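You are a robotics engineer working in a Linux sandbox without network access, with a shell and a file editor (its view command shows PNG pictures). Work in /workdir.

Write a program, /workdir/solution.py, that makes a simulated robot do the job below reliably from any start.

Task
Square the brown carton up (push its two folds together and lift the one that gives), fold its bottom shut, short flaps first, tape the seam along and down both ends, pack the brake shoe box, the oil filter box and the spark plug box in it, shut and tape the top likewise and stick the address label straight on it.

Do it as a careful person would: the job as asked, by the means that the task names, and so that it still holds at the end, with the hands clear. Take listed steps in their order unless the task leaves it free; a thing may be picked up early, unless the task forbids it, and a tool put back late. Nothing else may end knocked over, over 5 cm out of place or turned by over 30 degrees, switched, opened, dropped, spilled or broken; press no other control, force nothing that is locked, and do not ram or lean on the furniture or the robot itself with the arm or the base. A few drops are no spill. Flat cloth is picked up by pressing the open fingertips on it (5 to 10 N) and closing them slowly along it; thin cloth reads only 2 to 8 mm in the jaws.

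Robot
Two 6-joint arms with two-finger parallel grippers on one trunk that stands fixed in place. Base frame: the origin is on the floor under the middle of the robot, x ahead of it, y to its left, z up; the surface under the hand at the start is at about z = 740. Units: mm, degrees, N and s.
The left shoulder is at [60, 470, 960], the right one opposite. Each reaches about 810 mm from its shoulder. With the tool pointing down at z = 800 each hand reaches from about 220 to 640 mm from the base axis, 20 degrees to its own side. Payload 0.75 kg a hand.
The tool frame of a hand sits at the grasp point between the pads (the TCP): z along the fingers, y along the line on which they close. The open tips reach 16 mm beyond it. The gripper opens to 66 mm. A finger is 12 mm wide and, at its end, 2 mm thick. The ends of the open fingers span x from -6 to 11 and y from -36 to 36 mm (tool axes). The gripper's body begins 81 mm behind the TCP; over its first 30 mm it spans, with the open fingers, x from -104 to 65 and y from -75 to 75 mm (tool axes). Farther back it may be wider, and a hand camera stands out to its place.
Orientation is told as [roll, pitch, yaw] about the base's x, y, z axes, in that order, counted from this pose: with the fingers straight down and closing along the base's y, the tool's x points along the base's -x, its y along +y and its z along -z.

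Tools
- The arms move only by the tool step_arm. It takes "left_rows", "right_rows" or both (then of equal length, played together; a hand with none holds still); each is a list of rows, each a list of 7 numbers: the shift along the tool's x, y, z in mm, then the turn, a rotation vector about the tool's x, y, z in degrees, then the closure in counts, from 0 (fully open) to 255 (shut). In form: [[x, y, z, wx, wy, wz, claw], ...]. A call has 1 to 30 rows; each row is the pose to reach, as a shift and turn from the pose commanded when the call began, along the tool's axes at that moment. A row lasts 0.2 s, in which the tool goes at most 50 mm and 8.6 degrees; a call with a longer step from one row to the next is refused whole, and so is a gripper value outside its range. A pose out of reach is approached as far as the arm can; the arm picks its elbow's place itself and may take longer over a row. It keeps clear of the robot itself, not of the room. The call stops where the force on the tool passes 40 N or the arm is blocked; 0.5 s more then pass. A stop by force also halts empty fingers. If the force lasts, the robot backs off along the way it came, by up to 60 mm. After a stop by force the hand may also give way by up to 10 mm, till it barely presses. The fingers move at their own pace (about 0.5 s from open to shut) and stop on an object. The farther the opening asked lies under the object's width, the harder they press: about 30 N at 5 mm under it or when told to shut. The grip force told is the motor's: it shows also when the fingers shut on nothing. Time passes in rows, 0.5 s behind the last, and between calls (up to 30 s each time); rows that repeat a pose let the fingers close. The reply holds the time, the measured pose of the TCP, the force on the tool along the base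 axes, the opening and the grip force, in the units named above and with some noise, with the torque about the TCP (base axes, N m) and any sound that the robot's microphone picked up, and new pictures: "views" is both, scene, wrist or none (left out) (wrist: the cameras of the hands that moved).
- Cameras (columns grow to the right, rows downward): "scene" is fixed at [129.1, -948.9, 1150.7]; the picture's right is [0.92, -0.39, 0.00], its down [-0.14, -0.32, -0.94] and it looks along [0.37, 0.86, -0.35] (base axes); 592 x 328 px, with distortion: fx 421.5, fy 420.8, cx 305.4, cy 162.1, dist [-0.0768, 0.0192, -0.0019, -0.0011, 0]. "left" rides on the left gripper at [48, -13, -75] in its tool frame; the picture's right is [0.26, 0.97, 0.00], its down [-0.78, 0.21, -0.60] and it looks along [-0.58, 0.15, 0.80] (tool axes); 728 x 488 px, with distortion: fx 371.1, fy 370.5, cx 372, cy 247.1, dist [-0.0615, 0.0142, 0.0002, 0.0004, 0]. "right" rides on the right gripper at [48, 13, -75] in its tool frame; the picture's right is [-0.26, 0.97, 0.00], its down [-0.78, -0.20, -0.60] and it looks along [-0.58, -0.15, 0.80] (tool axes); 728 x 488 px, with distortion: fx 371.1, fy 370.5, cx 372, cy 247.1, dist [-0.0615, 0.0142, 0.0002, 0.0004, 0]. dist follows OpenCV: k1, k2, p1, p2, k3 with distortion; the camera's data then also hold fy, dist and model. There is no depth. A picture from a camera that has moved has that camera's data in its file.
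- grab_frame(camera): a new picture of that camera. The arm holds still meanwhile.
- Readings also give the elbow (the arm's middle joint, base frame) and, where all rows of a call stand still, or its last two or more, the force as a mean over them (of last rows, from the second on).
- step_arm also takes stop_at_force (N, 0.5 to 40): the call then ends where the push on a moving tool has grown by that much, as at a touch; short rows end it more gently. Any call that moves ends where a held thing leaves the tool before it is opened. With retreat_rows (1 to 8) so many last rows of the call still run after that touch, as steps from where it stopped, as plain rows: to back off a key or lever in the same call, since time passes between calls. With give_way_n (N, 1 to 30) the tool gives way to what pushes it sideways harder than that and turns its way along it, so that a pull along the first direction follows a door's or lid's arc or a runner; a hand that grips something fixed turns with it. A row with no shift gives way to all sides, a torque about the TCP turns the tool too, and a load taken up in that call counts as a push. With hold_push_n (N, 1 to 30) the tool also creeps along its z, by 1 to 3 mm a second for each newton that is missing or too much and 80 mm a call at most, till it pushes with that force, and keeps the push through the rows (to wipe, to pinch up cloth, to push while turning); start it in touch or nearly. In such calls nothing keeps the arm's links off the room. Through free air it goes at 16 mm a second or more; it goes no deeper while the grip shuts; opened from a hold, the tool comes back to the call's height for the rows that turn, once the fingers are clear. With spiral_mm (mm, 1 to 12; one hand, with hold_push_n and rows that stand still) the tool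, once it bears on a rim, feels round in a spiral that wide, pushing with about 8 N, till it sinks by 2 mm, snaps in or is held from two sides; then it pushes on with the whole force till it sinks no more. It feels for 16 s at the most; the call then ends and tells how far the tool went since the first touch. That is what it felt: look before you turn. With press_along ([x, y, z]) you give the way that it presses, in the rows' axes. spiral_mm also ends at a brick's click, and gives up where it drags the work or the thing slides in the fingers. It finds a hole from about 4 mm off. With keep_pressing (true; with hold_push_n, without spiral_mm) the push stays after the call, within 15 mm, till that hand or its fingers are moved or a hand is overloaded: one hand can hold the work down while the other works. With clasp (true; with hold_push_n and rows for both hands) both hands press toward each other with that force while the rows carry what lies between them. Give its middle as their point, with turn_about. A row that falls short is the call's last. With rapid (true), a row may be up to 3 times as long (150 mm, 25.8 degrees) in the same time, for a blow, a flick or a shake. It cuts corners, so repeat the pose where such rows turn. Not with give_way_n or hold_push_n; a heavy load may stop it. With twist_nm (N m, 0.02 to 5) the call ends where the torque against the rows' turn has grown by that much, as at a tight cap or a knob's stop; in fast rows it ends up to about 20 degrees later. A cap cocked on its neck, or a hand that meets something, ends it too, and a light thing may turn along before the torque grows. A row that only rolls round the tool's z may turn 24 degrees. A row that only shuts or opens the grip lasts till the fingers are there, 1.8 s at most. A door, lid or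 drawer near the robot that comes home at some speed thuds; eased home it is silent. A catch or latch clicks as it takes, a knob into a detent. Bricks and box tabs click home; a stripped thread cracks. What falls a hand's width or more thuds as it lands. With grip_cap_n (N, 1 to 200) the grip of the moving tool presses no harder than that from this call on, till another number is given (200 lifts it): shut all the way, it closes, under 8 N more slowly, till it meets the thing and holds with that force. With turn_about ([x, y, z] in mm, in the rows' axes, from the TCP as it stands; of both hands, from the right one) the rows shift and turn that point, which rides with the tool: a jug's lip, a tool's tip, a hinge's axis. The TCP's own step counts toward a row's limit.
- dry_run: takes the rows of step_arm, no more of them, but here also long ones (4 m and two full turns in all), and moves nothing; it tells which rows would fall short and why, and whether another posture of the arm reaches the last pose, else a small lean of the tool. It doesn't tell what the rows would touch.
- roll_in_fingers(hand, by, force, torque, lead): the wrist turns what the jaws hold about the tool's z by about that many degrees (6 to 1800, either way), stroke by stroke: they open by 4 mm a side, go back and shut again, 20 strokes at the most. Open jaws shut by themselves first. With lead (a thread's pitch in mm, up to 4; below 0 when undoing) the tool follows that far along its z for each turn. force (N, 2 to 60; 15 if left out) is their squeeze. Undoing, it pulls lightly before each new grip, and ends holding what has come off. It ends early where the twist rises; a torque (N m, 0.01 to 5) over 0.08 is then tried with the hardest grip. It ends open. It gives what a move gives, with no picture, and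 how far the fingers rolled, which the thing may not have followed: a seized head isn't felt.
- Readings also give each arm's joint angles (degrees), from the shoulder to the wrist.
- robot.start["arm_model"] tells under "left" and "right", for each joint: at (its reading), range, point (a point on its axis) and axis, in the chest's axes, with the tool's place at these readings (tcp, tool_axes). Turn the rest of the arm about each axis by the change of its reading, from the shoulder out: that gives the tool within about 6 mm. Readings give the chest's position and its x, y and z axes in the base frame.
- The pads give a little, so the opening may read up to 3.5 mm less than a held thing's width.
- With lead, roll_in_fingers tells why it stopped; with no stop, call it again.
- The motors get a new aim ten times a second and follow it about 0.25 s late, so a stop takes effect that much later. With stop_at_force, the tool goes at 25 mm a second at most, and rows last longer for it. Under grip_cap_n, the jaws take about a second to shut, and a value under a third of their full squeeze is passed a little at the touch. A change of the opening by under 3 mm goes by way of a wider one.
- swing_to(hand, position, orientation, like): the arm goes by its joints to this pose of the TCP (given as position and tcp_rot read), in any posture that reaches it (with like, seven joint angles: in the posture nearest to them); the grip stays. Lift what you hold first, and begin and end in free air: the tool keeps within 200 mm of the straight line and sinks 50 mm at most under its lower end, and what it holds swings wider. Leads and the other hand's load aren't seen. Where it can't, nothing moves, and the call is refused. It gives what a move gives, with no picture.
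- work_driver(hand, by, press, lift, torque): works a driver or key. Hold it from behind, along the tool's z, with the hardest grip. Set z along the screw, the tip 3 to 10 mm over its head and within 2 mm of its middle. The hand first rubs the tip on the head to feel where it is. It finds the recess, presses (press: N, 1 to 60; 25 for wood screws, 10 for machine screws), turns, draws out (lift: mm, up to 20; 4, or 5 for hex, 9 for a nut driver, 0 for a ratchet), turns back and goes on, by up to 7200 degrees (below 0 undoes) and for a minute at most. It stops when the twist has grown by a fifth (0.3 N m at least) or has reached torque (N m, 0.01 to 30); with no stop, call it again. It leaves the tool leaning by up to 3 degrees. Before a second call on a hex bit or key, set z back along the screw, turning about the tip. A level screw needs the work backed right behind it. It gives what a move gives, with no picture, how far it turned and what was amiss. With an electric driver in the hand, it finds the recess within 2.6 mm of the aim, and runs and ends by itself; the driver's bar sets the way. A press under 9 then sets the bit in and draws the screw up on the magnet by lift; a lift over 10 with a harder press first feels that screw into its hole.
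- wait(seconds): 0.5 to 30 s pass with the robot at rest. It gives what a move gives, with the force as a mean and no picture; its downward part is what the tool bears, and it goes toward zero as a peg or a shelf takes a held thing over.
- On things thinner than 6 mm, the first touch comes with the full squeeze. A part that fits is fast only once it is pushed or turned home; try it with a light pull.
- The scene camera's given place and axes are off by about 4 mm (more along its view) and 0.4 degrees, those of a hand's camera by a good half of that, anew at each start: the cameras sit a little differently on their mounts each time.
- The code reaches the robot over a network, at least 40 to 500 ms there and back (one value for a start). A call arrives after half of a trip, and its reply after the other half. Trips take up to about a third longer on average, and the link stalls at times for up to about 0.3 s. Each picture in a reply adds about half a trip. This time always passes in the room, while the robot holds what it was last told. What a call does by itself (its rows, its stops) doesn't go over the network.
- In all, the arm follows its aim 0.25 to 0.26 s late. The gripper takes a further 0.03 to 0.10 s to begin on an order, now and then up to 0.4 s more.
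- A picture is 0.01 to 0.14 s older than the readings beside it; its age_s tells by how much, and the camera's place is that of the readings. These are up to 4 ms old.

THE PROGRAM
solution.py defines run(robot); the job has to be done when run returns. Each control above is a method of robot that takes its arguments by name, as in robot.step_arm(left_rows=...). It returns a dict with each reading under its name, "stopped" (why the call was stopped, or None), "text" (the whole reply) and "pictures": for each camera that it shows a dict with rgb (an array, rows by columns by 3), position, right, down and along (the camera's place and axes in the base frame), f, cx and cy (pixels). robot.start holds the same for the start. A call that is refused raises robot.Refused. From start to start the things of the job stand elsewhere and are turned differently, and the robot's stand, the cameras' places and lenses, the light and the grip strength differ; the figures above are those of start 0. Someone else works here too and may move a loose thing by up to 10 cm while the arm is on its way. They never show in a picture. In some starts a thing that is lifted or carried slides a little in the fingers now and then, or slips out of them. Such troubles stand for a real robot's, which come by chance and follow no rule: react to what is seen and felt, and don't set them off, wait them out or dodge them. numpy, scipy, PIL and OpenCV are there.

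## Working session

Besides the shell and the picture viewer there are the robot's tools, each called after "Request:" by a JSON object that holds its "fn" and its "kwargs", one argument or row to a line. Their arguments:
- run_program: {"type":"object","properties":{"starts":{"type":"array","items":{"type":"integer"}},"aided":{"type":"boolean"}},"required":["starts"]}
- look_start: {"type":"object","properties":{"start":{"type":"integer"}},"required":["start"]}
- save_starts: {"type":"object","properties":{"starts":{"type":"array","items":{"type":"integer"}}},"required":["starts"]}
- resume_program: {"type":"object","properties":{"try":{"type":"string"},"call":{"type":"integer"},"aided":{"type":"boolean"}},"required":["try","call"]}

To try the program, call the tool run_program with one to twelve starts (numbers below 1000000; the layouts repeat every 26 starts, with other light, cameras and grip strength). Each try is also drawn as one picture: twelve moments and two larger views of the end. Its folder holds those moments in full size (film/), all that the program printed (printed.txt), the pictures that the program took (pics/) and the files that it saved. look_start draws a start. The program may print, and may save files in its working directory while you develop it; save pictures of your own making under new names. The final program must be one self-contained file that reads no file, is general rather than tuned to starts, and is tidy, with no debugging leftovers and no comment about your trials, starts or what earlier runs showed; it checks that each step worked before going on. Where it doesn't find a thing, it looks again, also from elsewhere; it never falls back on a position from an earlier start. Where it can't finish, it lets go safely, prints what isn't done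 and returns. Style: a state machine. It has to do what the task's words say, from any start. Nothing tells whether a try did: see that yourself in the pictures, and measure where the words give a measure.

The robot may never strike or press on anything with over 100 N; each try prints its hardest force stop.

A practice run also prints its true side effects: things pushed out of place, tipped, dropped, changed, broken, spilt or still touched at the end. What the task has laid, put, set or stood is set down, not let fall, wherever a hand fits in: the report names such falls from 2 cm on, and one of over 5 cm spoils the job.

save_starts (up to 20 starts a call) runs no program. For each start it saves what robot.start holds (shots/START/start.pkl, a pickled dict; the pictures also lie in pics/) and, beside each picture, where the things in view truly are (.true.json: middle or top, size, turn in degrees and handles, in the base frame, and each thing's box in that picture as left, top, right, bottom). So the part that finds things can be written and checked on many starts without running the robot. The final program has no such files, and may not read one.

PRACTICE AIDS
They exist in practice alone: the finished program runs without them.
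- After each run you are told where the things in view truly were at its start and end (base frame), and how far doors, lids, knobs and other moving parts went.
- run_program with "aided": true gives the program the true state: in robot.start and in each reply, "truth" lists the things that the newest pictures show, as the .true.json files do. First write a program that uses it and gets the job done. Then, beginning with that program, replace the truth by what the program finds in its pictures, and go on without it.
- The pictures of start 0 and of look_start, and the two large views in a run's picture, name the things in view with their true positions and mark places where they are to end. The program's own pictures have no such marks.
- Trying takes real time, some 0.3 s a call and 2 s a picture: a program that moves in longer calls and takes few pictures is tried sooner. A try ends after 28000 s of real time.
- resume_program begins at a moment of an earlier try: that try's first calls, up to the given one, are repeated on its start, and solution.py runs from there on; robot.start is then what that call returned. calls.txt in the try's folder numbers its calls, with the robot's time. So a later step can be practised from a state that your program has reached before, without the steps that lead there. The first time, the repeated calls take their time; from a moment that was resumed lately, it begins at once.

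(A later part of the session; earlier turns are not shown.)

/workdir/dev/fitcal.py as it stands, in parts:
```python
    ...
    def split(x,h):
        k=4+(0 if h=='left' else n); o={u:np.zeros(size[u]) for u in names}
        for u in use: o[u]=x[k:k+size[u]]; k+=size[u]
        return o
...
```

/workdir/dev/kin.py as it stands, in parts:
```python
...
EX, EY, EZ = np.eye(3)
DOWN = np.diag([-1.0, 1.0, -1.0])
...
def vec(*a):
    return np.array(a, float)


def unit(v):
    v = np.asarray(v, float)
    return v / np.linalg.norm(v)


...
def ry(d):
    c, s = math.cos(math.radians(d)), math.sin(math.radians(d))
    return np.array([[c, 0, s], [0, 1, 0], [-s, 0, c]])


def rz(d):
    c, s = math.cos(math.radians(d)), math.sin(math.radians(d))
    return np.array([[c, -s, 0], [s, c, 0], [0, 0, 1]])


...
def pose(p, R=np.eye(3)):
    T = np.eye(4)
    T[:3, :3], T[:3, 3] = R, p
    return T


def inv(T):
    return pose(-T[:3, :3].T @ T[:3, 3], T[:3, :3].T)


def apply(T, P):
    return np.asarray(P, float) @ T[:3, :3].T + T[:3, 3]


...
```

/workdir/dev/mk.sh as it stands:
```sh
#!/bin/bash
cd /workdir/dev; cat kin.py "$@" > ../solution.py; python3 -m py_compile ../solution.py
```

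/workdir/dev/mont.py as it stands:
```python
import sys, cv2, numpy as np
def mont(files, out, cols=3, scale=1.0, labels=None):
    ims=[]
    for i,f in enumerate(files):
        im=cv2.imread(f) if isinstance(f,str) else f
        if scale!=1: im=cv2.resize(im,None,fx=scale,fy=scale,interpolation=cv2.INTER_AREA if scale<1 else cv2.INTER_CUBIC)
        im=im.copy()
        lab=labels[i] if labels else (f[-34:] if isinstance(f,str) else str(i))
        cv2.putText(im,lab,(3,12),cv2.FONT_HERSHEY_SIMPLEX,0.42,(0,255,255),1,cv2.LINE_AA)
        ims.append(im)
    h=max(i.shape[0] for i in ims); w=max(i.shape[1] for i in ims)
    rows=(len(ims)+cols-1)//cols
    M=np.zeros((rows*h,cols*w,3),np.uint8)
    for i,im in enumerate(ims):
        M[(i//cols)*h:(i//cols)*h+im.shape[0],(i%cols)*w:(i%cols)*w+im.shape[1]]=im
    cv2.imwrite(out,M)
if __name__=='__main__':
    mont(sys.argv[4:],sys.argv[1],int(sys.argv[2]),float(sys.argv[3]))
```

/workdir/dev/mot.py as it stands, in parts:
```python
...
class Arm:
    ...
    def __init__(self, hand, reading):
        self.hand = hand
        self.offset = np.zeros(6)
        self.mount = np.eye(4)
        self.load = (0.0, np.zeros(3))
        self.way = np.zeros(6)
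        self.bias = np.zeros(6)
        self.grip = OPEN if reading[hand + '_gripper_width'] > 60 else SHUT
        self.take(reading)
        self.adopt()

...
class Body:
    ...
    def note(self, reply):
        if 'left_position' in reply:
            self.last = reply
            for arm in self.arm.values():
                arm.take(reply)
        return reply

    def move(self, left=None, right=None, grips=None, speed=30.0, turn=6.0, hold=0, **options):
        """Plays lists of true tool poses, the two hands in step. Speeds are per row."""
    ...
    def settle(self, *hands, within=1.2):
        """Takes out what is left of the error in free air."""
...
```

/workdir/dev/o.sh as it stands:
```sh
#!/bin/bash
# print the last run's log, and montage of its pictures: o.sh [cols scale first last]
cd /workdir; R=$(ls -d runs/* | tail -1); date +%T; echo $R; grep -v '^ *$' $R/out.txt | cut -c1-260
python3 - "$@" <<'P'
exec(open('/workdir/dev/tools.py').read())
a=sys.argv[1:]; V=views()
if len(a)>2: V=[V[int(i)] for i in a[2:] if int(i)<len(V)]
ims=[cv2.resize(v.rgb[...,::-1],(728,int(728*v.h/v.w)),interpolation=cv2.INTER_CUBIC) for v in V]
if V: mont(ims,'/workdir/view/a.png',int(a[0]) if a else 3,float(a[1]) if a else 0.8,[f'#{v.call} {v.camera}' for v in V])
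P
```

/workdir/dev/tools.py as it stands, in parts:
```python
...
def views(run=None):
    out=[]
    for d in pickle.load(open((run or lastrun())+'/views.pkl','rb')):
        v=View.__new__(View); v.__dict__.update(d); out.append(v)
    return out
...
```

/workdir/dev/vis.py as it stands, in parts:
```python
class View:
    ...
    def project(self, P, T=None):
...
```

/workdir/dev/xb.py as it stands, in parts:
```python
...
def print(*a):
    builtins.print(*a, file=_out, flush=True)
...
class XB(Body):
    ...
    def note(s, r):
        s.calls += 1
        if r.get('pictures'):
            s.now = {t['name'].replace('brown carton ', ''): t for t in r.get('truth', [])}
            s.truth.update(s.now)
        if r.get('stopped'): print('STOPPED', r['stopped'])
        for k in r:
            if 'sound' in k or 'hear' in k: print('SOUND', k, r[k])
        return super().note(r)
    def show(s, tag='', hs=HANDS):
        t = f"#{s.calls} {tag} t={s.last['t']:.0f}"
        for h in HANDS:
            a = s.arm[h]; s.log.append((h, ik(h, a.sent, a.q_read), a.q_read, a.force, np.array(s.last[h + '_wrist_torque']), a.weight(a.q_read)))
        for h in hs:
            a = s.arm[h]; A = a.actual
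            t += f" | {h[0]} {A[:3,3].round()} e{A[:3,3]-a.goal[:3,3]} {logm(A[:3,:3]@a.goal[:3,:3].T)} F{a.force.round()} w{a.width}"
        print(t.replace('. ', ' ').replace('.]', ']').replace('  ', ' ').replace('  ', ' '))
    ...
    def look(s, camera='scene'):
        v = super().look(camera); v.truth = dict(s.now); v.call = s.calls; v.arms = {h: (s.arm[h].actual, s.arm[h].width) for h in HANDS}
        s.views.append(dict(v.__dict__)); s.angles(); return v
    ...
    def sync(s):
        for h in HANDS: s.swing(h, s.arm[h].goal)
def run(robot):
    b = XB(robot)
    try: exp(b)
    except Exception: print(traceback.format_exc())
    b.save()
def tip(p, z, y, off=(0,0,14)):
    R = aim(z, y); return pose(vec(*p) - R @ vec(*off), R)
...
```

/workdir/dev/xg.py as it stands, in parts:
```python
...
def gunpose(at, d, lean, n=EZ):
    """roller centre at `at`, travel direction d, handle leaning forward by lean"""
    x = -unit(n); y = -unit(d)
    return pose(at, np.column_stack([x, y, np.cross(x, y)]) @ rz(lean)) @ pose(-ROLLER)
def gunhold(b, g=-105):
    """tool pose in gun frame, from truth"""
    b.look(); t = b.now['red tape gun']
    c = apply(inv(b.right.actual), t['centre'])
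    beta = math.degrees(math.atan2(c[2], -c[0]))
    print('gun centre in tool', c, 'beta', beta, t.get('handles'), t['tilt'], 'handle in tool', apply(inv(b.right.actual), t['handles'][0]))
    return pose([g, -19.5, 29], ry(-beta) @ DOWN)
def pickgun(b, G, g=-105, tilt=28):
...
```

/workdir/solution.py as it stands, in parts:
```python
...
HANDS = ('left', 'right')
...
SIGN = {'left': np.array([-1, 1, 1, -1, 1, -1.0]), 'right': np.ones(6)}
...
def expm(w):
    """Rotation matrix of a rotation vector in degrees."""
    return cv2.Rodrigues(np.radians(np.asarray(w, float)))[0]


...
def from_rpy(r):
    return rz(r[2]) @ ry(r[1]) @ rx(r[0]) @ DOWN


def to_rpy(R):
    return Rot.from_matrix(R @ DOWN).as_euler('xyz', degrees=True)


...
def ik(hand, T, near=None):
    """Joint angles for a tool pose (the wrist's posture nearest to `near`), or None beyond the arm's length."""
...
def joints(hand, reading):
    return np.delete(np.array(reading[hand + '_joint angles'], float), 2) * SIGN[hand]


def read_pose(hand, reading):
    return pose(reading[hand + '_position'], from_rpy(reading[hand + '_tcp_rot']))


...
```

View /workdir/view/a.png

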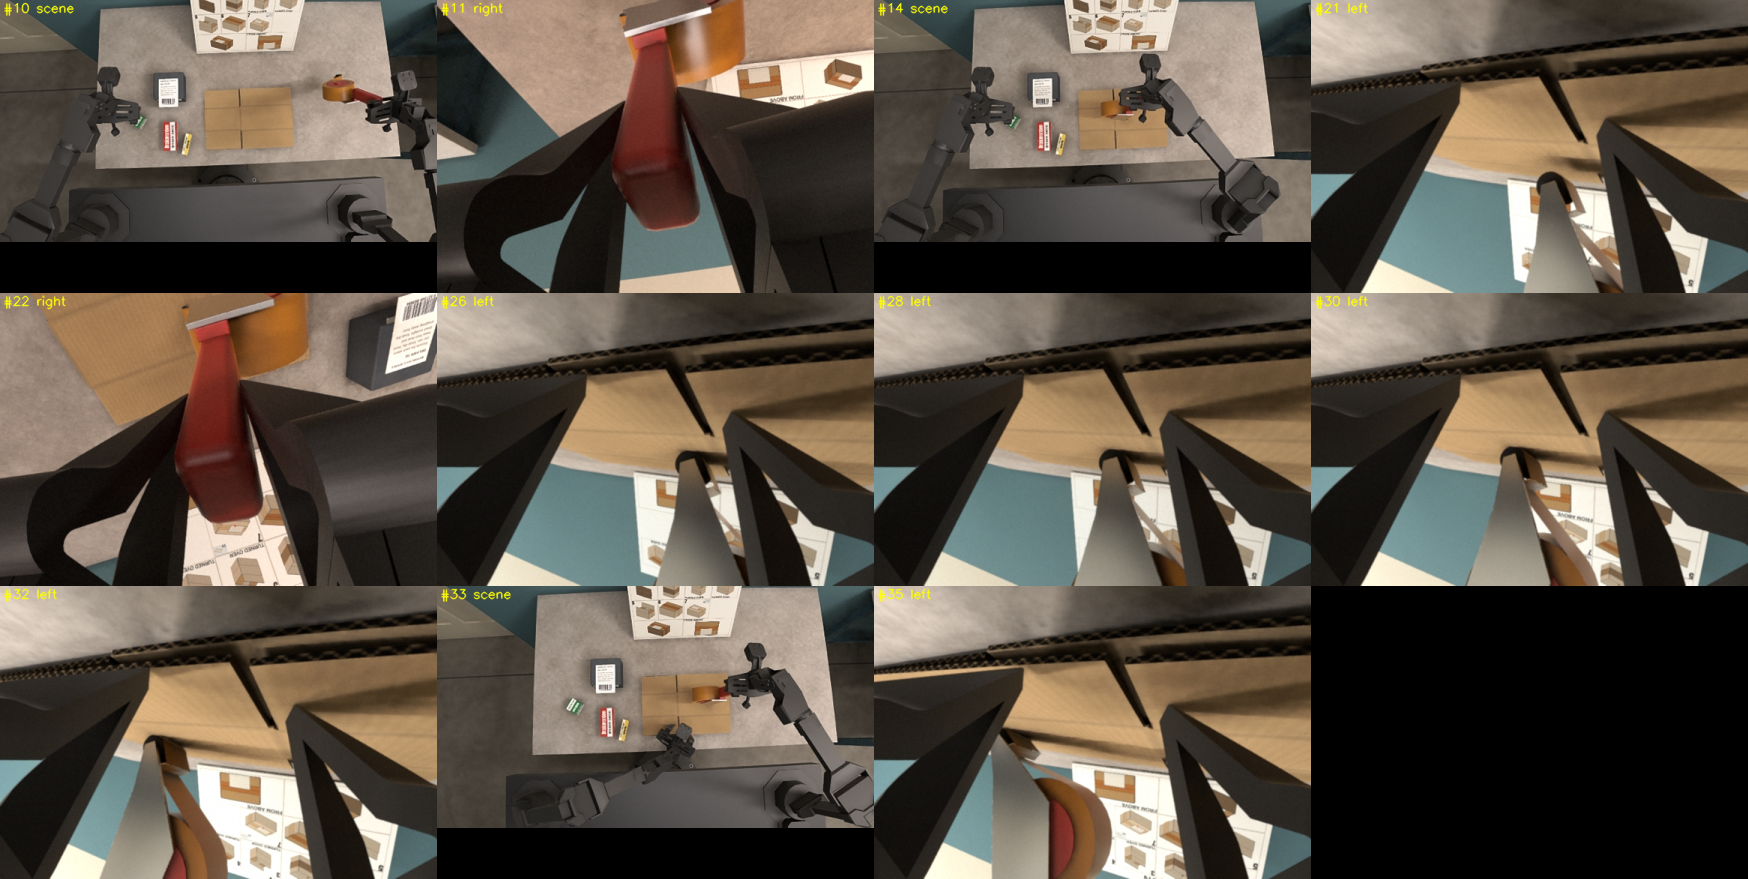

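```bash
cd /workdir; python3 - <<'P'
exec(open('/workdir/dev/tools.py').read())
V=views()
ims=[]
for v in V:
    if v.camera=='left':
        u=v.project(apply(v.arms['right'][0],(3,-28,262))); x,y=int(u[0]),int(u[1])
        x=min(max(x,150),570); y=min(max(y,90),330)
        im=v.rgb[y-80:y+150,x-130:x+170,::-1][::-1,::-1]; im=(255*(im/255.)**0.8).astype(np.uint8)
        ims.append(cv2.resize(im,(600,460),interpolation=cv2.INTER_CUBIC))
mont(ims[:6],'/workdir/view/a.png',3,1.0)
P
```

```text
(no output)
```

View /workdir/view/a.png

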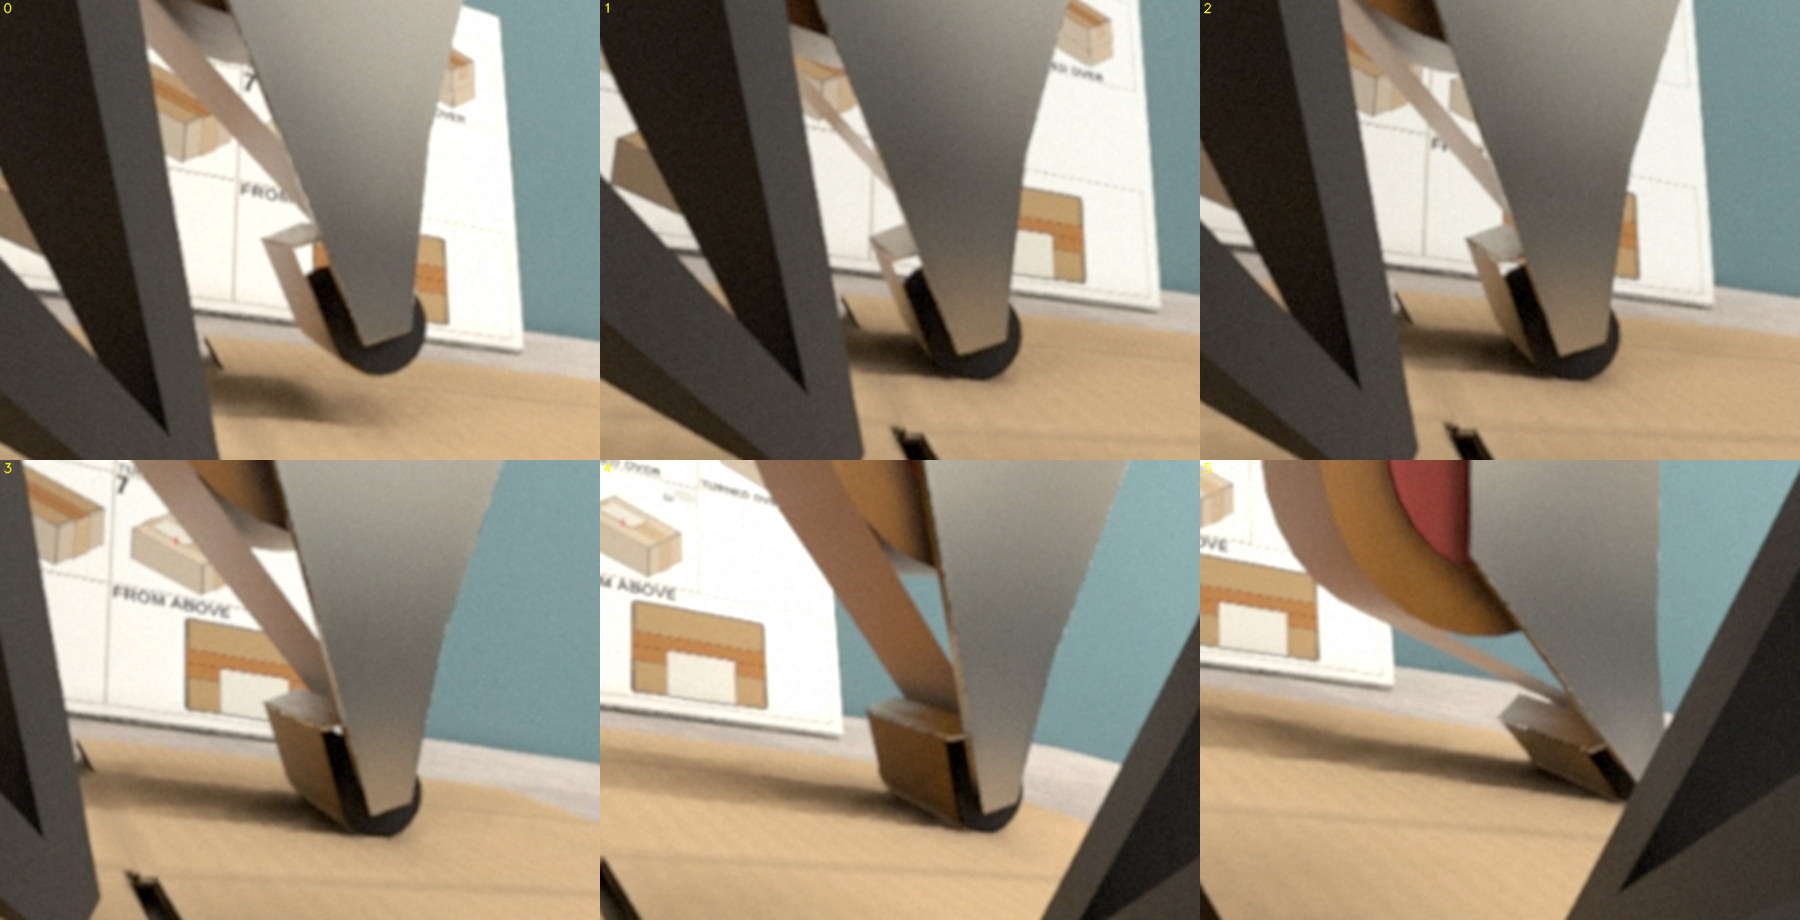

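```bash
cd /workdir/dev; python3 - <<'P'
s=open('xg.py').read()
s=s.replace("""    return pose([g, -19.5, 29], ry(-beta) @ DOWN)""","""    g = -93 - np.linalg.norm(apply(inv(b.right.actual), t['handles'][0])[[0, 2]])
    return pose([g, -19.5, 29], ry(-beta) @ DOWN)""")
open('xg.py','w').write(s)
P
cat > e_tape.py <<'E'
def exp(b):
    b.sync(); b.watch = []
    hold = pickgun(b, pose([464,-426,740], rz(10)))
    d = unit([0.45, -0.9, 0]); P = vec(425, -170, 0)
    def at(s, z, lean=0): return gunpose(P + s * d + vec(0,0,z), d, lean) @ hold
    b.move(right=at(0, 800, 0)); b.settle('right'); hold = gunhold(b)
    Lp = lambda z: tip([335, -95, z], [0.45, -0.45, -0.8], [0.45, 0.45, 0], (8.5, 0, 15))
    b.move(left=Lp(800)); b.move(left=Lp(747), speed=10); b.show('left down')
    last = 0
    for lean in (25, 45, 60, -20, -30, -38):
        b.move(right=[at(0, 790, a) for a in np.linspace(last, lean, 8)]); last = lean
        b.move(right=at(0, 757, lean), speed=6, hold=4); b.show(f'lean{lean}', ['right'])
        b.move(right=at(40, 757, lean), speed=5); b.show('pull', ['right']); b.look('left')
        b.move(right=at(45, 785, lean), speed=6); b.show('up', ['right']); b.look('left')
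    b.look()
E
./mk.sh vis.py mot.py xb.py xg.py e_tape.py
```

```text
(no output)
```

Request:
{"fn": "run_program", "kwargs": {
  "starts": [11],
  "aided": true
}}

```text
start 11: the program ran to its end; ended at 74 s after 42 calls; force stops 0; side effects: carton back bottom is still touched; pk gun is still touched; picture: runs/015_start11/film.png
truly, at the start (base frame, mm): brown carton middle [440.0, -25.0, 742.0], turned -90.0 degrees; brake shoe box middle [375.0, 225.0, 757.0], turned 0.0 degrees; brown carton inside top [395.0, -25.0, 818.0], turned -90.0 degrees; oil filter box middle [446.0, 360.0, 760.0], turned 148.0 degrees; spark plug box middle [341.0, 160.0, 752.0], turned 167.0 degrees; address label middle [545.0, 220.0, 815.0], turned -90.0 degrees; brown carton front bottom flap middle [351.0, -25.0, 742.0], turned to 0.0 degrees (shut 90.0, open 0.0); brown carton back bottom flap middle [351.0, -175.0, 751.0], turned to 0.0 degrees (shut 90.0, open 0.0); brown carton left bottom flap middle [355.0, 10.0, 748.0], turned to 0.0 degrees (shut 90.0, open 0.0); brown carton back wall middle [440.0, -175.0, 751.0], turned to 178.0 degrees (shut 90.0, open 0.0); brown carton left wall middle [440.0, 10.0, 748.0], turned to 2.0 degrees (shut 90.0, open 0.0); label feeder middle [571.0, 220.0, 777.0], turned -90.0 degrees; brown carton front top flap middle [529.0, -25.0, 742.0], turned to 0.0 degrees (shut 90.0, open 0.0); brown carton left top flap middle [525.0, 10.0, 748.0], turned to 0.0 degrees (shut 90.0, open 0.0); brown carton back top flap middle [529.0, -175.0, 751.0], turned to 0.0 degrees (shut 90.0, open 0.0); red tape gun middle [464.0, -426.0, 769.0], turned 10.0 degrees
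truly, at the end (base frame, mm): brown carton middle [441.0, -28.0, 742.0], turned -90.0 degrees; brake shoe box middle [375.0, 225.0, 757.0], turned 0.0 degrees; brown carton inside top [397.0, -28.0, 818.0], turned -90.0 degrees; oil filter box middle [446.0, 360.0, 760.0], turned 148.0 degrees; spark plug box middle [341.0, 160.0, 752.0], turned 167.0 degrees; address label middle [545.0, 220.0, 815.0], turned -90.0 degrees; brown carton front bottom flap middle [352.0, -28.0, 742.0], turned to 0.1 degrees (shut 90.0, open 0.0); brown carton back bottom flap middle [354.0, -178.0, 751.0], turned to 0.5 degrees (shut 90.0, open 0.0); brown carton left bottom flap middle [356.0, 7.0, 748.0], turned to 0.0 degrees (shut 90.0, open 0.0); brown carton right bottom flap middle [358.0, -213.0, 744.0], turned to -0.1 degrees (shut 90.0, open 0.0); red tape gun middle [403.0, -129.0, 902.0], turned -69.0 degrees; brown carton back wall middle [442.0, -178.0, 751.0], turned to 178.0 degrees (shut 90.0, open 0.0); brown carton left wall middle [441.0, 7.0, 748.0], turned to 2.0 degrees (shut 90.0, open 0.0); brown carton front top flap middle [530.0, -27.0, 742.0], turned to 0.0 degrees (shut 90.0, open 0.0); brown carton back top flap middle [531.0, -177.0, 751.0], turned to 0.0 degrees (shut 90.0, open 0.0); brown carton left top flap middle [526.0, 8.0, 748.0], turned to 0.0 degrees (shut 90.0, open 0.0)
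truly, parts that move: brown carton front bottom flap turns from 90 (shut) to 0 (open) degrees: 0 at the start, 0 to 0.1 on the way, 0.1 at the end; brown carton back bottom flap turns from 90 (shut) to 0 (open) degrees: 0 at the start, 0 to 0.6 on the way, 0.5 at the end; brown carton left bottom flap turns from 90 (shut) to 0 (open) degrees: 0 at the start, 0 to 0 on the way, 0 at the end; brown carton back wall turns from 90 (shut) to 0 (open) degrees: 178 at the start, 178 to 178 on the way, 178 at the end; brown carton left wall turns from 90 (shut) to 0 (open) degrees: 2 at the start, 2 to 2 on the way, 2 at the end; brown carton front top flap turns from 90 (shut) to 0 (open) degrees: 0 at the start, 0 to 0 on the way, 0 at the end; brown carton left top flap turns from 90 (shut) to 0 (open) degrees: 0 at the start, 0 to 0 on the way, 0 at the end; brown carton back top flap turns from 90 (shut) to 0 (open) degrees: 0 at the start, 0 to 0 on the way, 0 at the end
```

```bash
cd /workdir; dev/o.sh 4 0.6; cat > dev/nose.py <<'P'
exec(open('/workdir/dev/tools.py').read())
V=views(); a=sys.argv[1:]
ims=[];n=[]
for v in V:
    if v.camera=='left':
        u=v.project(apply(v.arms['right'][0],(3,-28,262))); x,y=int(u[0]),int(u[1])
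        x=min(max(x,150),570); y=min(max(y,110),370)
        im=v.rgb[y-110:y+110,x-150:x+150,::-1]
        if v.T[2,1]>0: im=im[::-1,::-1]
        im=(255*(im/255.)**0.8).astype(np.uint8)
        ims.append(cv2.resize(im,(450,330),interpolation=cv2.INTER_CUBIC)); n.append(str(v.call))
mont(ims[:16],'/workdir/view/a.png',4,1.0,n)
P
python3 dev/nose.py
```

```text
06:01:16
runs/015_start11
#8 shut t=12 | r [ 365 -463 768] e[ 1.3 0.4 -0.6] [ 0.2 -0.2 0.2] F[ 4 -2 -0] w21.8
33.2
#10 lifted t=18 | r [ 443 -450 1069] e[ 0.4 -1 -1.1] [-0.2 0.2 0.5] F[ 1 0 -10] w21.8
     lW=2
gun centre in tool [  4.9  19.8 119.3] beta 92.3595558487581 [[451.0, -446.0, 1044.0]] 63 handle in tool [ 4.1  3.1 26. ]
gun centre in tool [  1.9  17.9 119.1] beta 90.89799308563168 [[413.0, -142.0, 1035.0]] 89 handle in tool [ 0.3  1.3 26.1]
#18 left down t=31 | l [332 -96 769] e[-1.1 -2.8 4.9] [-0.3 -0.3 -0.5] F[-3 8 8] w66.0 | r [ 412 -144 1062] e[ 0.7 -0.9 0.3] [-0 -0.2 -0.3] F[ 9 8 -2] w21.8
#20 lean25 t=37 | r [ 464 -241 1012] e[1.9 2.6 5.5] [ 1.7 -0.6 -0.7] F[8 2 9] w21.8
#21 pull t=39 | r [ 479 -277 1013] e[-0.5 3.2 6.7] [ 0.7 -0.8 0 ] F[-9 -2 -2] w21.8
#23 up t=41 | r [ 483 -286 1037] e[ 0.9 -2 2 ] [-0.2 -0.6 -0.8] F[-2 0 -8] w21.8
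#26 lean45 t=47 | r [ 500 -316 969] e[ 1.9 -0.3 5.5] [ 0.6 -0.6 -0.7] F[3 0 5] w21.8
#27 pull t=49 | r [ 516 -350 968] e[0.2 1.5 4.8] [ 0.5 -0.4 -0.1] F[-12 2 -0] w21.8
#29 up t=51 | r [ 518 -357 991] e[ 0.1 -0.5 -0.1] [-0.3 -0 -0.6] F[ 0 0 -9] w21.8
#32 lean60 t=57 | r [ 521 -359 918] e[ 2 -0.3 4.5] [ 0.5 -0.6 -0.5] F[ 1 -0 4] w21.8
#33 pull t=60 | r [ 538 -392 918] e[0.6 2.4 3.7] [ 0.2 -0 -0.2] F[-14 3 1] w21.8
#35 up t=62 | r [ 540 -397 942] e[ 0.9 1.9 -0 ] [-0.4 -0.3 -0.7] F[ 1 0 -9] w21.8
#38 lean-20 t=69 | r [ 377 -69 1014] e[ 4.4 -4.9 21.7] [ 1.7 -1.7 -0.6] F[ 8 8 12] w21.8
#39 pull t=71 | r [ 392 -100 998] e[1.5 0.1 5.7] [ 0.6 -1 0 ] F[ 8 13 1] w21.8
#41 up t=74 | r [ 394 -105 1020] e[ 1.2 0 -0 ] [ 0.4 -0.4 0.2] F[-10 -12 -9] w21.8
Traceback (most recent call last):
  File "solution.py", line 435, in run
    try: exp(b)
         ~~~^^^
  File "solution.py", line 485, in exp
    b.move(right=[at(0, 790, a) for a in np.linspace(last, lean, 8)]); last = lean
    ~~~~~~^^^^^^^^^^^^^^^^^^^^^^^^^^^^^^^^^^^^^^^^^^^^^^^^^^^^^^^^^^^
  File "solution.py", line 294, in move
    raise Trouble(f'the {h} arm does not reach {np.round(T[:3, 3])} {np.round(to_rpy(T[:3, :3]))} {q}')
<run_path>.Trouble: the right arm does not reach [ 367.  -54. 1019.] [-23.  -1.  27.] [ 60.9  51.4  18.5 -22.5 120.6  24.4]
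```

View /workdir/view/a.png

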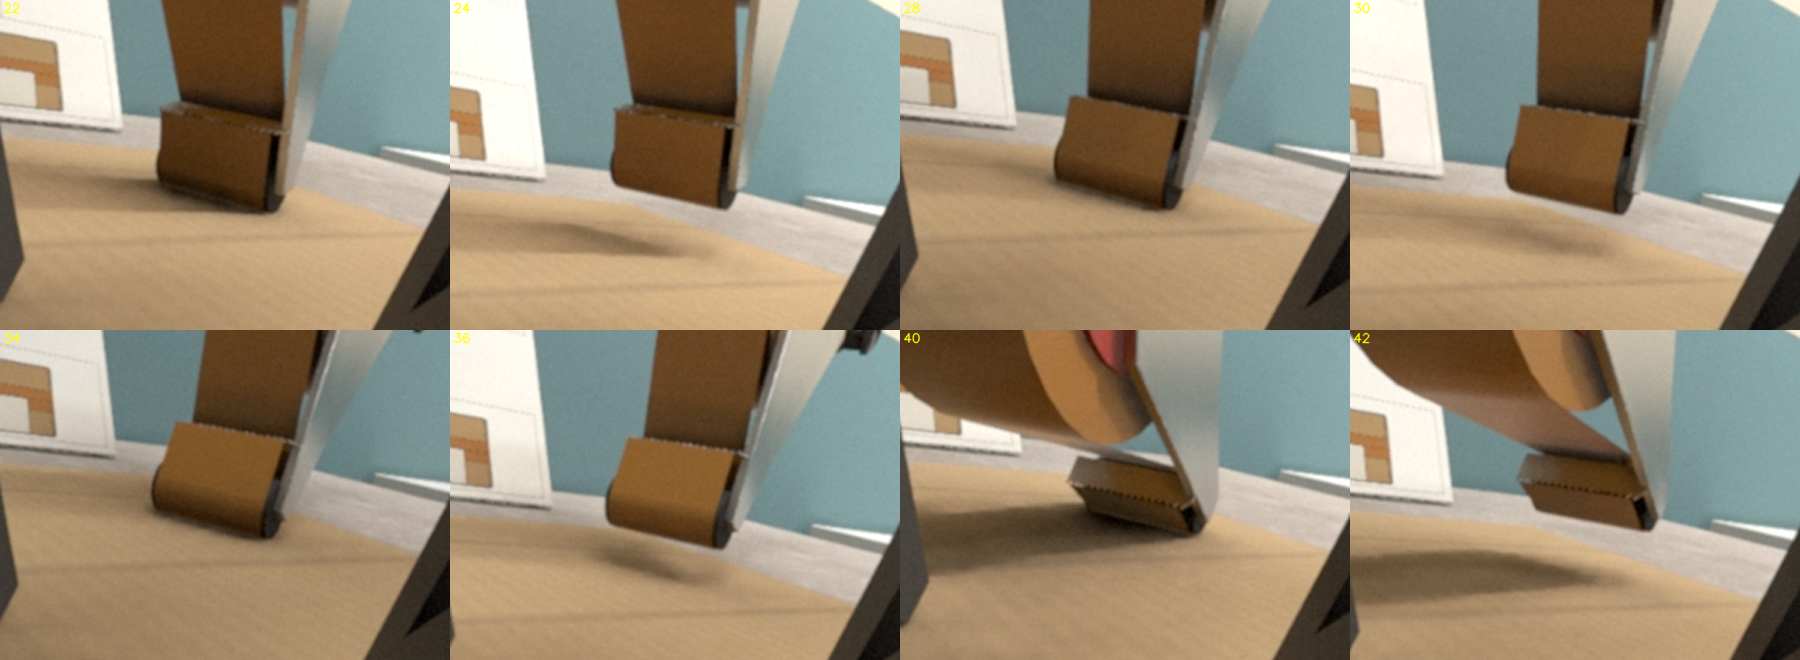

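```bash
cd /workdir/dev; cat > e_tape.py <<'E'
def exp(b):
    b.sync(); b.watch = []
    hold = pickgun(b, pose([464,-426,740], rz(10)))
    def at(P, d, lean=0): return gunpose(P, d, lean) @ hold
    b.move(right=at([440,-200,810], -EY, 10)); b.settle('right'); hold = gunhold(b)
    Lp = lambda z: tip([420, 68, z], [0.1, -0.6, -0.8], [1, 0, 0], (8.5, 0, 15))
    b.move(left=Lp(850)); b.move(left=Lp(742), speed=10); b.show('left down')
    b.move(right=[at([440,-200 + 100 * s,810], rz(-90 * s) @ -EY, 10 + 35 * s) for s in np.linspace(0, 1, 8)])
    b.move(right=at([450,10,790], -EX, 45)); b.settle('right')
    b.move(right=at([450,10,752], -EX, 45), speed=6, hold=4); b.show('press', ['right']); b.look('left')
    b.move(right=at([400,10,752], -EX, 45), speed=5); b.show('pull', ['right']); b.look('left')
    b.move(right=at([390,10,790], -EX, 45), speed=6); b.show('up', ['right']); b.look('left')
    b.move(right=[at([420,-100 - 100 * s,810], rz(-90 + 90 * s) @ -EY, 45 - 45 * s) for s in np.linspace(0, 1, 8)])
    b.move(right=[at([420,-200 + 50 * s,810], rz(90 * s) @ -EY, -30 * s) for s in np.linspace(0, 1, 8)])
    for lean in (-35, -48, -60):
        b.move(right=at([348,-150,790], EX, lean)); b.settle('right')
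        b.move(right=at([348,-150,758], EX, lean), speed=6, hold=4); b.show(f'press{lean}', ['right']); b.look('left')
        b.move(right=at([352,-150,785], EX, lean), speed=6); b.show('up', ['right']); b.look('left')
    b.move(right=at([360,-150,785], EX, -10), speed=10); b.look('left')
    b.move(right=at([380,-150,758], EX, -10), speed=6)
    b.move(right=at([450,-150,758], EX, -10), speed=6); b.show('pull', ['right']); b.look('left')
    b.look()
E
./mk.sh vis.py mot.py xb.py xg.py e_tape.py
```

```text
(no output)
```

Request:
{"fn": "run_program", "kwargs": {
  "starts": [11],
  "aided": true
}}

```text
start 11: the program ran to its end; ended at 31 s after 17 calls; force stops 0; side effects: carton left bottom is still touched; pk gun is still touched; picture: runs/016_start11/film.png
truly, at the start (base frame, mm): brown carton middle [440.0, -25.0, 742.0], turned -90.0 degrees; brake shoe box middle [375.0, 225.0, 757.0], turned 0.0 degrees; brown carton inside top [395.0, -25.0, 818.0], turned -90.0 degrees; oil filter box middle [446.0, 360.0, 760.0], turned 148.0 degrees; spark plug box middle [341.0, 160.0, 752.0], turned 167.0 degrees; address label middle [545.0, 220.0, 815.0], turned -90.0 degrees; brown carton front bottom flap middle [351.0, -25.0, 742.0], turned to 0.0 degrees (shut 90.0, open 0.0); brown carton back bottom flap middle [351.0, -175.0, 751.0], turned to 0.0 degrees (shut 90.0, open 0.0); brown carton left bottom flap middle [355.0, 10.0, 748.0], turned to 0.0 degrees (shut 90.0, open 0.0); brown carton back wall middle [440.0, -175.0, 751.0], turned to 178.0 degrees (shut 90.0, open 0.0); brown carton left wall middle [440.0, 10.0, 748.0], turned to 2.0 degrees (shut 90.0, open 0.0); label feeder middle [571.0, 220.0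, 777.0], turned -90.0 degrees; brown carton front top flap middle [529.0, -25.0, 742.0], turned to 0.0 degrees (shut 90.0, open 0.0); brown carton left top flap middle [525.0, 10.0, 748.0], turned to 0.0 degrees (shut 90.0, open 0.0); brown carton back top flap middle [529.0, -175.0, 751.0], turned to 0.0 degrees (shut 90.0, open 0.0); red tape gun middle [464.0, -426.0, 769.0], turned 10.0 degrees
truly, at the end (base frame, mm): brown carton middle [443.0, -30.0, 742.0], turned -90.0 degrees; brake shoe box middle [375.0, 225.0, 757.0], turned 0.0 degrees; brown carton inside top [398.0, -30.0, 818.0], turned -90.0 degrees; oil filter box middle [446.0, 360.0, 760.0], turned 148.0 degrees; spark plug box middle [341.0, 160.0, 752.0], turned 167.0 degrees; address label middle [545.0, 220.0, 815.0], turned -90.0 degrees; brown carton left wall middle [443.0, 5.0, 748.0], turned to 2.0 degrees (shut 90.0, open 0.0); brown carton left bottom flap middle [358.0, 5.0, 748.0], turned to 0.2 degrees (shut 90.0, open 0.0); brown carton front bottom flap middle [354.0, -30.0, 742.0], turned to 0.0 degrees (shut 90.0, open 0.0); brown carton left top flap middle [528.0, 5.0, 748.0], turned to 0.0 degrees (shut 90.0, open 0.0); red tape gun middle [439.0, -177.0, 958.0], turned 85.0 degrees; brown carton front top flap middle [532.0, -30.0, 742.0], turned to 0.0 degrees (shut 90.0, open 0.0); label feeder middle [571.0, 220.0, 777.0], turned -90.0 degrees; brown carton back wall middle [443.0, -180.0, 751.0], turned to 178.0 degrees (shut 90.0, open 0.0); brown carton back bottom flap middle [354.0, -180.0, 751.0], turned to 0.0 degrees (shut 90.0, open 0.0); brown carton back top flap middle [532.0, -180.0, 751.0], turned to 0.0 degrees (shut 90.0, open 0.0)
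truly, parts that move: brown carton front bottom flap turns from 90 (shut) to 0 (open) degrees: 0 at the start, 0 to 0 on the way, 0 at the end; brown carton back bottom flap turns from 90 (shut) to 0 (open) degrees: 0 at the start, 0 to 0 on the way, 0 at the end; brown carton left bottom flap turns from 90 (shut) to 0 (open) degrees: 0 at the start, 0 to 0.2 on the way, 0.2 at the end; brown carton back wall turns from 90 (shut) to 0 (open) degrees: 178 at the start, 178 to 178 on the way, 178 at the end; brown carton left wall turns from 90 (shut) to 0 (open) degrees: 2 at the start, 2 to 2 on the way, 2 at the end; brown carton front top flap turns from 90 (shut) to 0 (open) degrees: 0 at the start, 0 to 0 on the way, 0 at the end; brown carton left top flap turns from 90 (shut) to 0 (open) degrees: 0 at the start, 0 to 0 on the way, 0 at the end; brown carton back top flap turns from 90 (shut) to 0 (open) degrees: 0 at the start, 0 to 0 on the way, 0 at the end
```

```bash
cd /workdir; dev/o.sh 4 0.6; python3 dev/nose.py
```

```text
06:04:04
runs/016_start11
#7 shut t=11 | r [ 364 -464 768] e[-0.3 -0.5 -0.6] [0 0.1 0.1] F[-5 -1 1] w21.8
33.3
#9 lifted t=17 | r [ 443 -449 1068] e[ 0.1 1 -2.5] [0.2 0.5 0.1] F[ 1 1 -8] w21.8
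     lW=2
gun centre in tool [  5.   20.2 121.1] beta 92.35553510829124 [[451.0, -444.0, 1041.0]] 63 handle in tool [ 4.5  2.9 27.6]
gun centre in tool [  4.9  16.5 121.7] beta 92.3260508816713 [[439.0, -209.0, 1047.0]] 89 handle in tool [ 1.9  0.4 28.6]
#17 left down t=31 | l [420 68 768] e[ 1.8 -2 8.7] [-0.8 -0.3 0.1] F[-7 9 14] w66.0 | r [ 439 -214 1076] e[-1.3 1.5 1.4] [ 0.1 0.1 -0.4] F[ 6 3 -2] w21.8
Traceback (most recent call last):
  File "solution.py", line 435, in run
    try: exp(b)
         ~~~^^^
  File "solution.py", line 482, in exp
    b.move(right=[at([440,-200 + 100 * s,810], rz(-90 * s) @ -EY, 10 + 35 * s) for s in np.linspace(0, 1, 8)])
    ~~~~~~^^^^^^^^^^^^^^^^^^^^^^^^^^^^^^^^^^^^^^^^^^^^^^^^^^^^^^^^^^^^^^^^^^^^^^^^^^^^^^^^^^^^^^^^^^^^^^^^^^^^
  File "solution.py", line 294, in move
    raise Trouble(f'the {h} arm does not reach {np.round(T[:3, 3])} {np.round(to_rpy(T[:3, :3]))} {q}')
<run_path>.Trouble: the right arm does not reach [ 290. -131. 1027.] [ 42.  -2. -83.] [ 73.4  -1.2 107.6 -43.8  63.5 172.4]Traceback (most recent call last):
  File "/workdir/dev/nose.py", line 12, in <module>
    mont(ims[:16],'/workdir/view/a.png',4,1.0,n)
    ~~~~^^^^^^^^^^^^^^^^^^^^^^^^^^^^^^^^^^^^^^^^
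  File "/workdir/dev/mont.py", line 11, in mont
    h=max(i.shape[0] for i in ims); w=max(i.shape[1] for i in ims)
ValueError: max() iterable argument is empty
```

View /workdir/view/a.png

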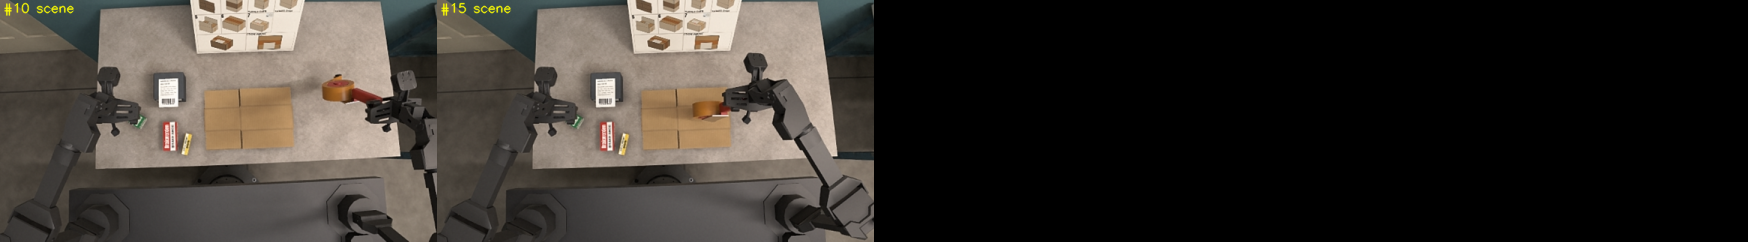

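```bash
cd /workdir/dev; cat > dry.py <<'E'
# kinematic dry run of an experiment build: dry.py [start]
import sys, os, pickle
src = open('/workdir/solution.py').read()
os.makedirs('/tmp/dry', exist_ok=True); os.chdir('/tmp/dry')
exec(src)
class Fake:
    class Refused(Exception): pass
    def __init__(s, n):
        s.start = pickle.load(open(f'/workdir/shots/{n}/start.pkl', 'rb'))
        import json
        tr = []
        for c in ('scene', 'left', 'right'):
            d = json.load(open(f'/workdir/shots/{n}/pics/000_{c}.true.json')); tr += d if isinstance(d, list) else d['things']
        s.start['truth'] = tr
        s.T = {h: read_pose(h, s.start) for h in HANDS}; s.q = {h: joints(h, s.start) for h in HANDS}; s.t = 0; s.w = dict(left=66, right=66)
    def reply(s, pics=False):
        r = dict(s.start); r['t'] = s.t; r['stopped'] = None; r['text'] = ''
        if not pics: r['pictures'] = {}
        for h in HANDS:
            r[h + '_position'] = s.T[h][:3, 3]; r[h + '_tcp_rot'] = to_rpy(s.T[h][:3, :3]); r[h + '_gripper_width'] = s.w[h]
            r[h + '_joint angles'] = np.insert(s.q[h] * SIGN[h], 2, 0)
        return r
    def step_arm(s, left_rows=None, right_rows=None, **o):
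        for h, rows in (('left', left_rows), ('right', right_rows)):
            if rows:
                T0 = s.T[h]
                for r in rows:
                    s.T[h] = T0 @ pose(r[:3], expm(r[3:6])); q = ik(h, s.T[h], s.q[h]); s.q[h] = s.q[h] if q is None else q
                s.w[h] = 66 * (1 - rows[-1][6] / 255)
        s.t += 0.2 * len(left_rows or right_rows) + 1
        return s.reply()
    def swing_to(s, hand, position, orientation, like):
        s.T[hand] = pose(position, from_rpy(orientation)); s.q[hand] = np.delete(like, 2) * SIGN[hand]; return s.reply()
    def grab_frame(s, camera): return s.reply(True)
    def wait(s, seconds): return s.reply()
def gunhold(b, g=-120): return pose([-120, -19.5, 29], ry(-92) @ DOWN)
run(Fake(int(sys.argv[1]) if len(sys.argv) > 1 else 11))
t = open('out.txt').read()
builtins.print('DRY: ' + (('FAIL ' + [l for l in t.split('\n') if l.startswith('#')][-1][:30] + '\n' + '\n'.join(t.strip().split('\n')[-4:])) if 'Traceback' in t else 'ok'))
E
cat > e_tape.py <<'E'
def exp(b):
    b.sync(); b.watch = ['brown carton']
    hold = pickgun(b, pose([464,-426,740], rz(10)))
    def at(P, d, lean=0): return gunpose(P, d, lean) @ hold
    D = lambda s, z: pose([440, 10 - 50 * s, z], from_rpy([0, 0, -60 + 30 * s]))
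    b.move(left=D(0, 850)); b.move(left=D(0, 758), speed=10); b.move(left=D(1, 758), speed=5, turn=2); b.show('dragged'); b.move(left=D(1, 800)); b.look()
    t = b.truth['brown carton']; C = pose([*t['centre'][:2], 740], rz(t['yaw'])); X, Y = C[:3, 0], C[:3, 1]
    Lp = lambda z: C @ tip([-95, -20, z], [0.6, 0.1, -0.8], [0, 1, 0], (8.5, 0, 15))
    b.move(left=Lp(100)); b.move(left=Lp(2), speed=10); b.show('left down')
    b.move(right=at([440,-200,810], -EY, 10)); b.settle('right'); hold = gunhold(b)
    P = lambda x, y, z: apply(C, [x, y, z])
    b.move(right=at(P(-35, 10, 60), -Y, 45)); b.settle('right')
    b.move(right=at(P(-35, 10, 12), -Y, 45), speed=6, hold=4); b.show('press', ['right']); b.look('left')
    b.move(right=at(P(-35, -40, 12), -Y, 45), speed=5); b.show('pull', ['right']); b.look('left')
    b.move(right=at(P(-35, -50, 50), -Y, 45), speed=6); b.show('up', ['right']); b.look('left')
    b.move(right=at([420,-200,810], -EY, 0))
    b.move(right=[at([420,-200 + 50 * s,810], rz(120 * s) @ -EY, -30 * s) for s in np.linspace(0, 1, 8)])
    for lean in (-35, -48, -60):
        b.move(right=at(P(100, -92, 50), Y, lean)); b.settle('right')
        b.move(right=at(P(100, -92, 18), Y, lean), speed=6, hold=4); b.show(f'press{lean}', ['right']); b.look('left')
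        b.move(right=at(P(100, -88, 45), Y, lean), speed=6); b.show('up', ['right']); b.look('left')
    b.move(right=at(P(100, -80, 45), Y, -10), speed=10); b.look('left')
    b.move(right=at(P(100, -60, 18), Y, -10), speed=6)
    b.move(right=at(P(100, 10, 18), Y, -10), speed=6); b.show('pull', ['right']); b.look('left')
    b.look()
E
./mk.sh vis.py mot.py xb.py xg.py e_tape.py; python3 dry.py
```

```text
DRY: FAIL #8 lifted t=16 | r [ 445 -450 
  File "<string>", line 435, in run
  File "<string>", line 480, in exp
  File "<string>", line 294, in move
Trouble: the left arm does not reach [440.  10. 850.] [  0.   0. -60.] [-50.4  64.9  21.9  -0.   93.2   9.6]
```

```bash
cd /workdir/dev; sed -i 's/D = lambda s, z: pose(\[440, 10 - 50 \* s, z\], from_rpy(\[0, 0, -60 + 30 \* s\]))/D = lambda s, z: pose([440, 10 - 50 * s, z - 1], from_rpy([0, -22, -60 + 30 * s]))/' e_tape.py; ./mk.sh vis.py mot.py xb.py xg.py e_tape.py; python3 dry.py
```

```text
DRY: FAIL #15 left down t=34 | l [426 69
  File "<string>", line 435, in run
  File "<string>", line 486, in exp
  File "<string>", line 294, in move
Trouble: the right arm does not reach [ 296.   -4. 1011.] [ 43.  -3. -86.] [ 78.   24.5  75.5 -44.1  74.  173.1]
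```

```bash
cd /workdir/dev; sed -i 's/^run(Fake/DRY = True\nrun(Fake/' dry.py; sed -i 's/^CAL11 = /DRY = False\nCAL11 = /' xb.py; sed -i "s/    Lp = lambda z: C @ tip(\[-95/    if DRY: C = pose([457,-70,740], rz(-60)); X, Y = C[:3, 0], C[:3, 1]\n    Lp = lambda z: C @ tip([-95/" e_tape.py;  ./mk.sh vis.py mot.py xb.py xg.py e_tape.py; python3 dry.py
```

```text
DRY: FAIL #24 press t=49 | r [ 308 -117 
  File "<string>", line 436, in run
  File "<string>", line 490, in exp
  File "<string>", line 294, in move
Trouble: the right arm does not reach [ 298. -122.  959.] [ 45.  -1. -61.] [ 68.5  -1.4 124.  -56.5  34.1 171.2]
```

```bash
cd /workdir/dev; sed -i 's/-60 + 30 \* s/-65 + 40 * s/; s/rz(-60)); X/rz(-50)); X/; s/-Y, 45)/-Y, 30)/g; s/rz(120 \* s)/rz(125 * s)/' e_tape.py;  ./mk.sh vis.py mot.py xb.py xg.py e_tape.py; python3 dry.py
```

```text
DRY: FAIL #38 up t=75 | r [ 324 -314 990
  File "<string>", line 436, in run
  File "<string>", line 496, in exp
  File "<string>", line 294, in move
Trouble: the right arm does not reach [ 286. -344.  921.] [-48.  -1. 131.] [  12.2  -33.   162.2   73.2   23.2 -181.5]
```

```bash
cd /workdir/dev; sed -i 's/rz(125 \* s)/rz(95 * s)/; s/    for lean in (-35, -48, -60):/    Y = rz(-35) @ Y\n    for lean in (-35, -48, -60):/; s/P(100, -92/P(80, -100/g; s/P(100, -88/P(80, -98/' e_tape.py;  ./mk.sh vis.py mot.py xb.py xg.py e_tape.py; python3 dry.py
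```

```text
DRY: ok
```

Request:
{"fn": "run_program", "kwargs": {
  "starts": [11],
  "aided": true
}}

```text
start 11: the program ran to its end; ended at 104 s after 58 calls; force stops 0; side effects: carton left bottom is still touched; pk gun is still touched; picture: runs/017_start11/film.png
truly, at the start (base frame, mm): brown carton middle [440.0, -25.0, 742.0], turned -90.0 degrees; brake shoe box middle [375.0, 225.0, 757.0], turned 0.0 degrees; brown carton inside top [395.0, -25.0, 818.0], turned -90.0 degrees; oil filter box middle [446.0, 360.0, 760.0], turned 148.0 degrees; spark plug box middle [341.0, 160.0, 752.0], turned 167.0 degrees; address label middle [545.0, 220.0, 815.0], turned -90.0 degrees; brown carton front bottom flap middle [351.0, -25.0, 742.0], turned to 0.0 degrees (shut 90.0, open 0.0); brown carton back bottom flap middle [351.0, -175.0, 751.0], turned to 0.0 degrees (shut 90.0, open 0.0); brown carton left bottom flap middle [355.0, 10.0, 748.0], turned to 0.0 degrees (shut 90.0, open 0.0); brown carton back wall middle [440.0, -175.0, 751.0], turned to 178.0 degrees (shut 90.0, open 0.0); brown carton left wall middle [440.0, 10.0, 748.0], turned to 2.0 degrees (shut 90.0, open 0.0); label feeder middle [571.0, 220.0, 777.0], turned -90.0 degrees; brown carton front top flap middle [529.0, -25.0, 742.0], turned to 0.0 degrees (shut 90.0, open 0.0); brown carton left top flap middle [525.0, 10.0, 748.0], turned to 0.0 degrees (shut 90.0, open 0.0); brown carton back top flap middle [529.0, -175.0, 751.0], turned to 0.0 degrees (shut 90.0, open 0.0); red tape gun middle [464.0, -426.0, 769.0], turned 10.0 degrees
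truly, at the end (base frame, mm): brown carton middle [468.0, -88.0, 742.0], turned -90.0 degrees; brake shoe box middle [375.0, 225.0, 757.0], turned 0.0 degrees; brown carton inside top [423.0, -88.0, 818.0], turned -90.0 degrees; oil filter box middle [446.0, 360.0, 760.0], turned 148.0 degrees; spark plug box middle [341.0, 160.0, 752.0], turned 167.0 degrees; address label middle [545.0, 220.0, 815.0], turned -90.0 degrees; brown carton left wall middle [467.0, -53.0, 748.0], turned to 2.0 degrees (shut 90.0, open 0.0); brown carton left bottom flap middle [382.0, -54.0, 748.0], turned to 0.2 degrees (shut 90.0, open 0.0); brown carton front bottom flap middle [379.0, -89.0, 742.0], turned to 0.1 degrees (shut 90.0, open 0.0); brown carton left top flap middle [552.0, -52.0, 748.0], turned to 0.0 degrees (shut 90.0, open 0.0); red tape gun middle [414.0, -144.0, 894.0], turned -39.0 degrees; brown carton front top flap middle [556.0, -87.0, 742.0], turned to 0.0 degrees (shut 90.0, open 0.0); label feeder middle [571.0, 220.0, 777.0], turned -90.0 degrees; brown carton back wall middle [469.0, -238.0, 751.0], turned to 178.0 degrees (shut 90.0, open 0.0); brown carton back bottom flap middle [380.0, -239.0, 751.0], turned to 0.4 degrees (shut 90.0, open 0.0); brown carton back top flap middle [557.0, -237.0, 751.0], turned to 0.0 degrees (shut 90.0, open 0.0)
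truly, parts that move: brown carton front bottom flap turns from 90 (shut) to 0 (open) degrees: 0 at the start, 0 to 0.1 on the way, 0.1 at the end; brown carton back bottom flap turns from 90 (shut) to 0 (open) degrees: 0 at the start, 0 to 0.5 on the way, 0.4 at the end; brown carton left bottom flap turns from 90 (shut) to 0 (open) degrees: 0 at the start, 0 to 0.3 on the way, 0.2 at the end; brown carton back wall turns from 90 (shut) to 0 (open) degrees: 178 at the start, 178 to 178 on the way, 178 at the end; brown carton left wall turns from 90 (shut) to 0 (open) degrees: 2 at the start, 2 to 2 on the way, 2 at the end; brown carton front top flap turns from 90 (shut) to 0 (open) degrees: 0 at the start, 0 to 0 on the way, 0 at the end; brown carton left top flap turns from 90 (shut) to 0 (open) degrees: 0 at the start, 0 to 0 on the way, 0 at the end; brown carton back top flap turns from 90 (shut) to 0 (open) degrees: 0 at the start, 0 to 0 on the way, 0 at the end
```

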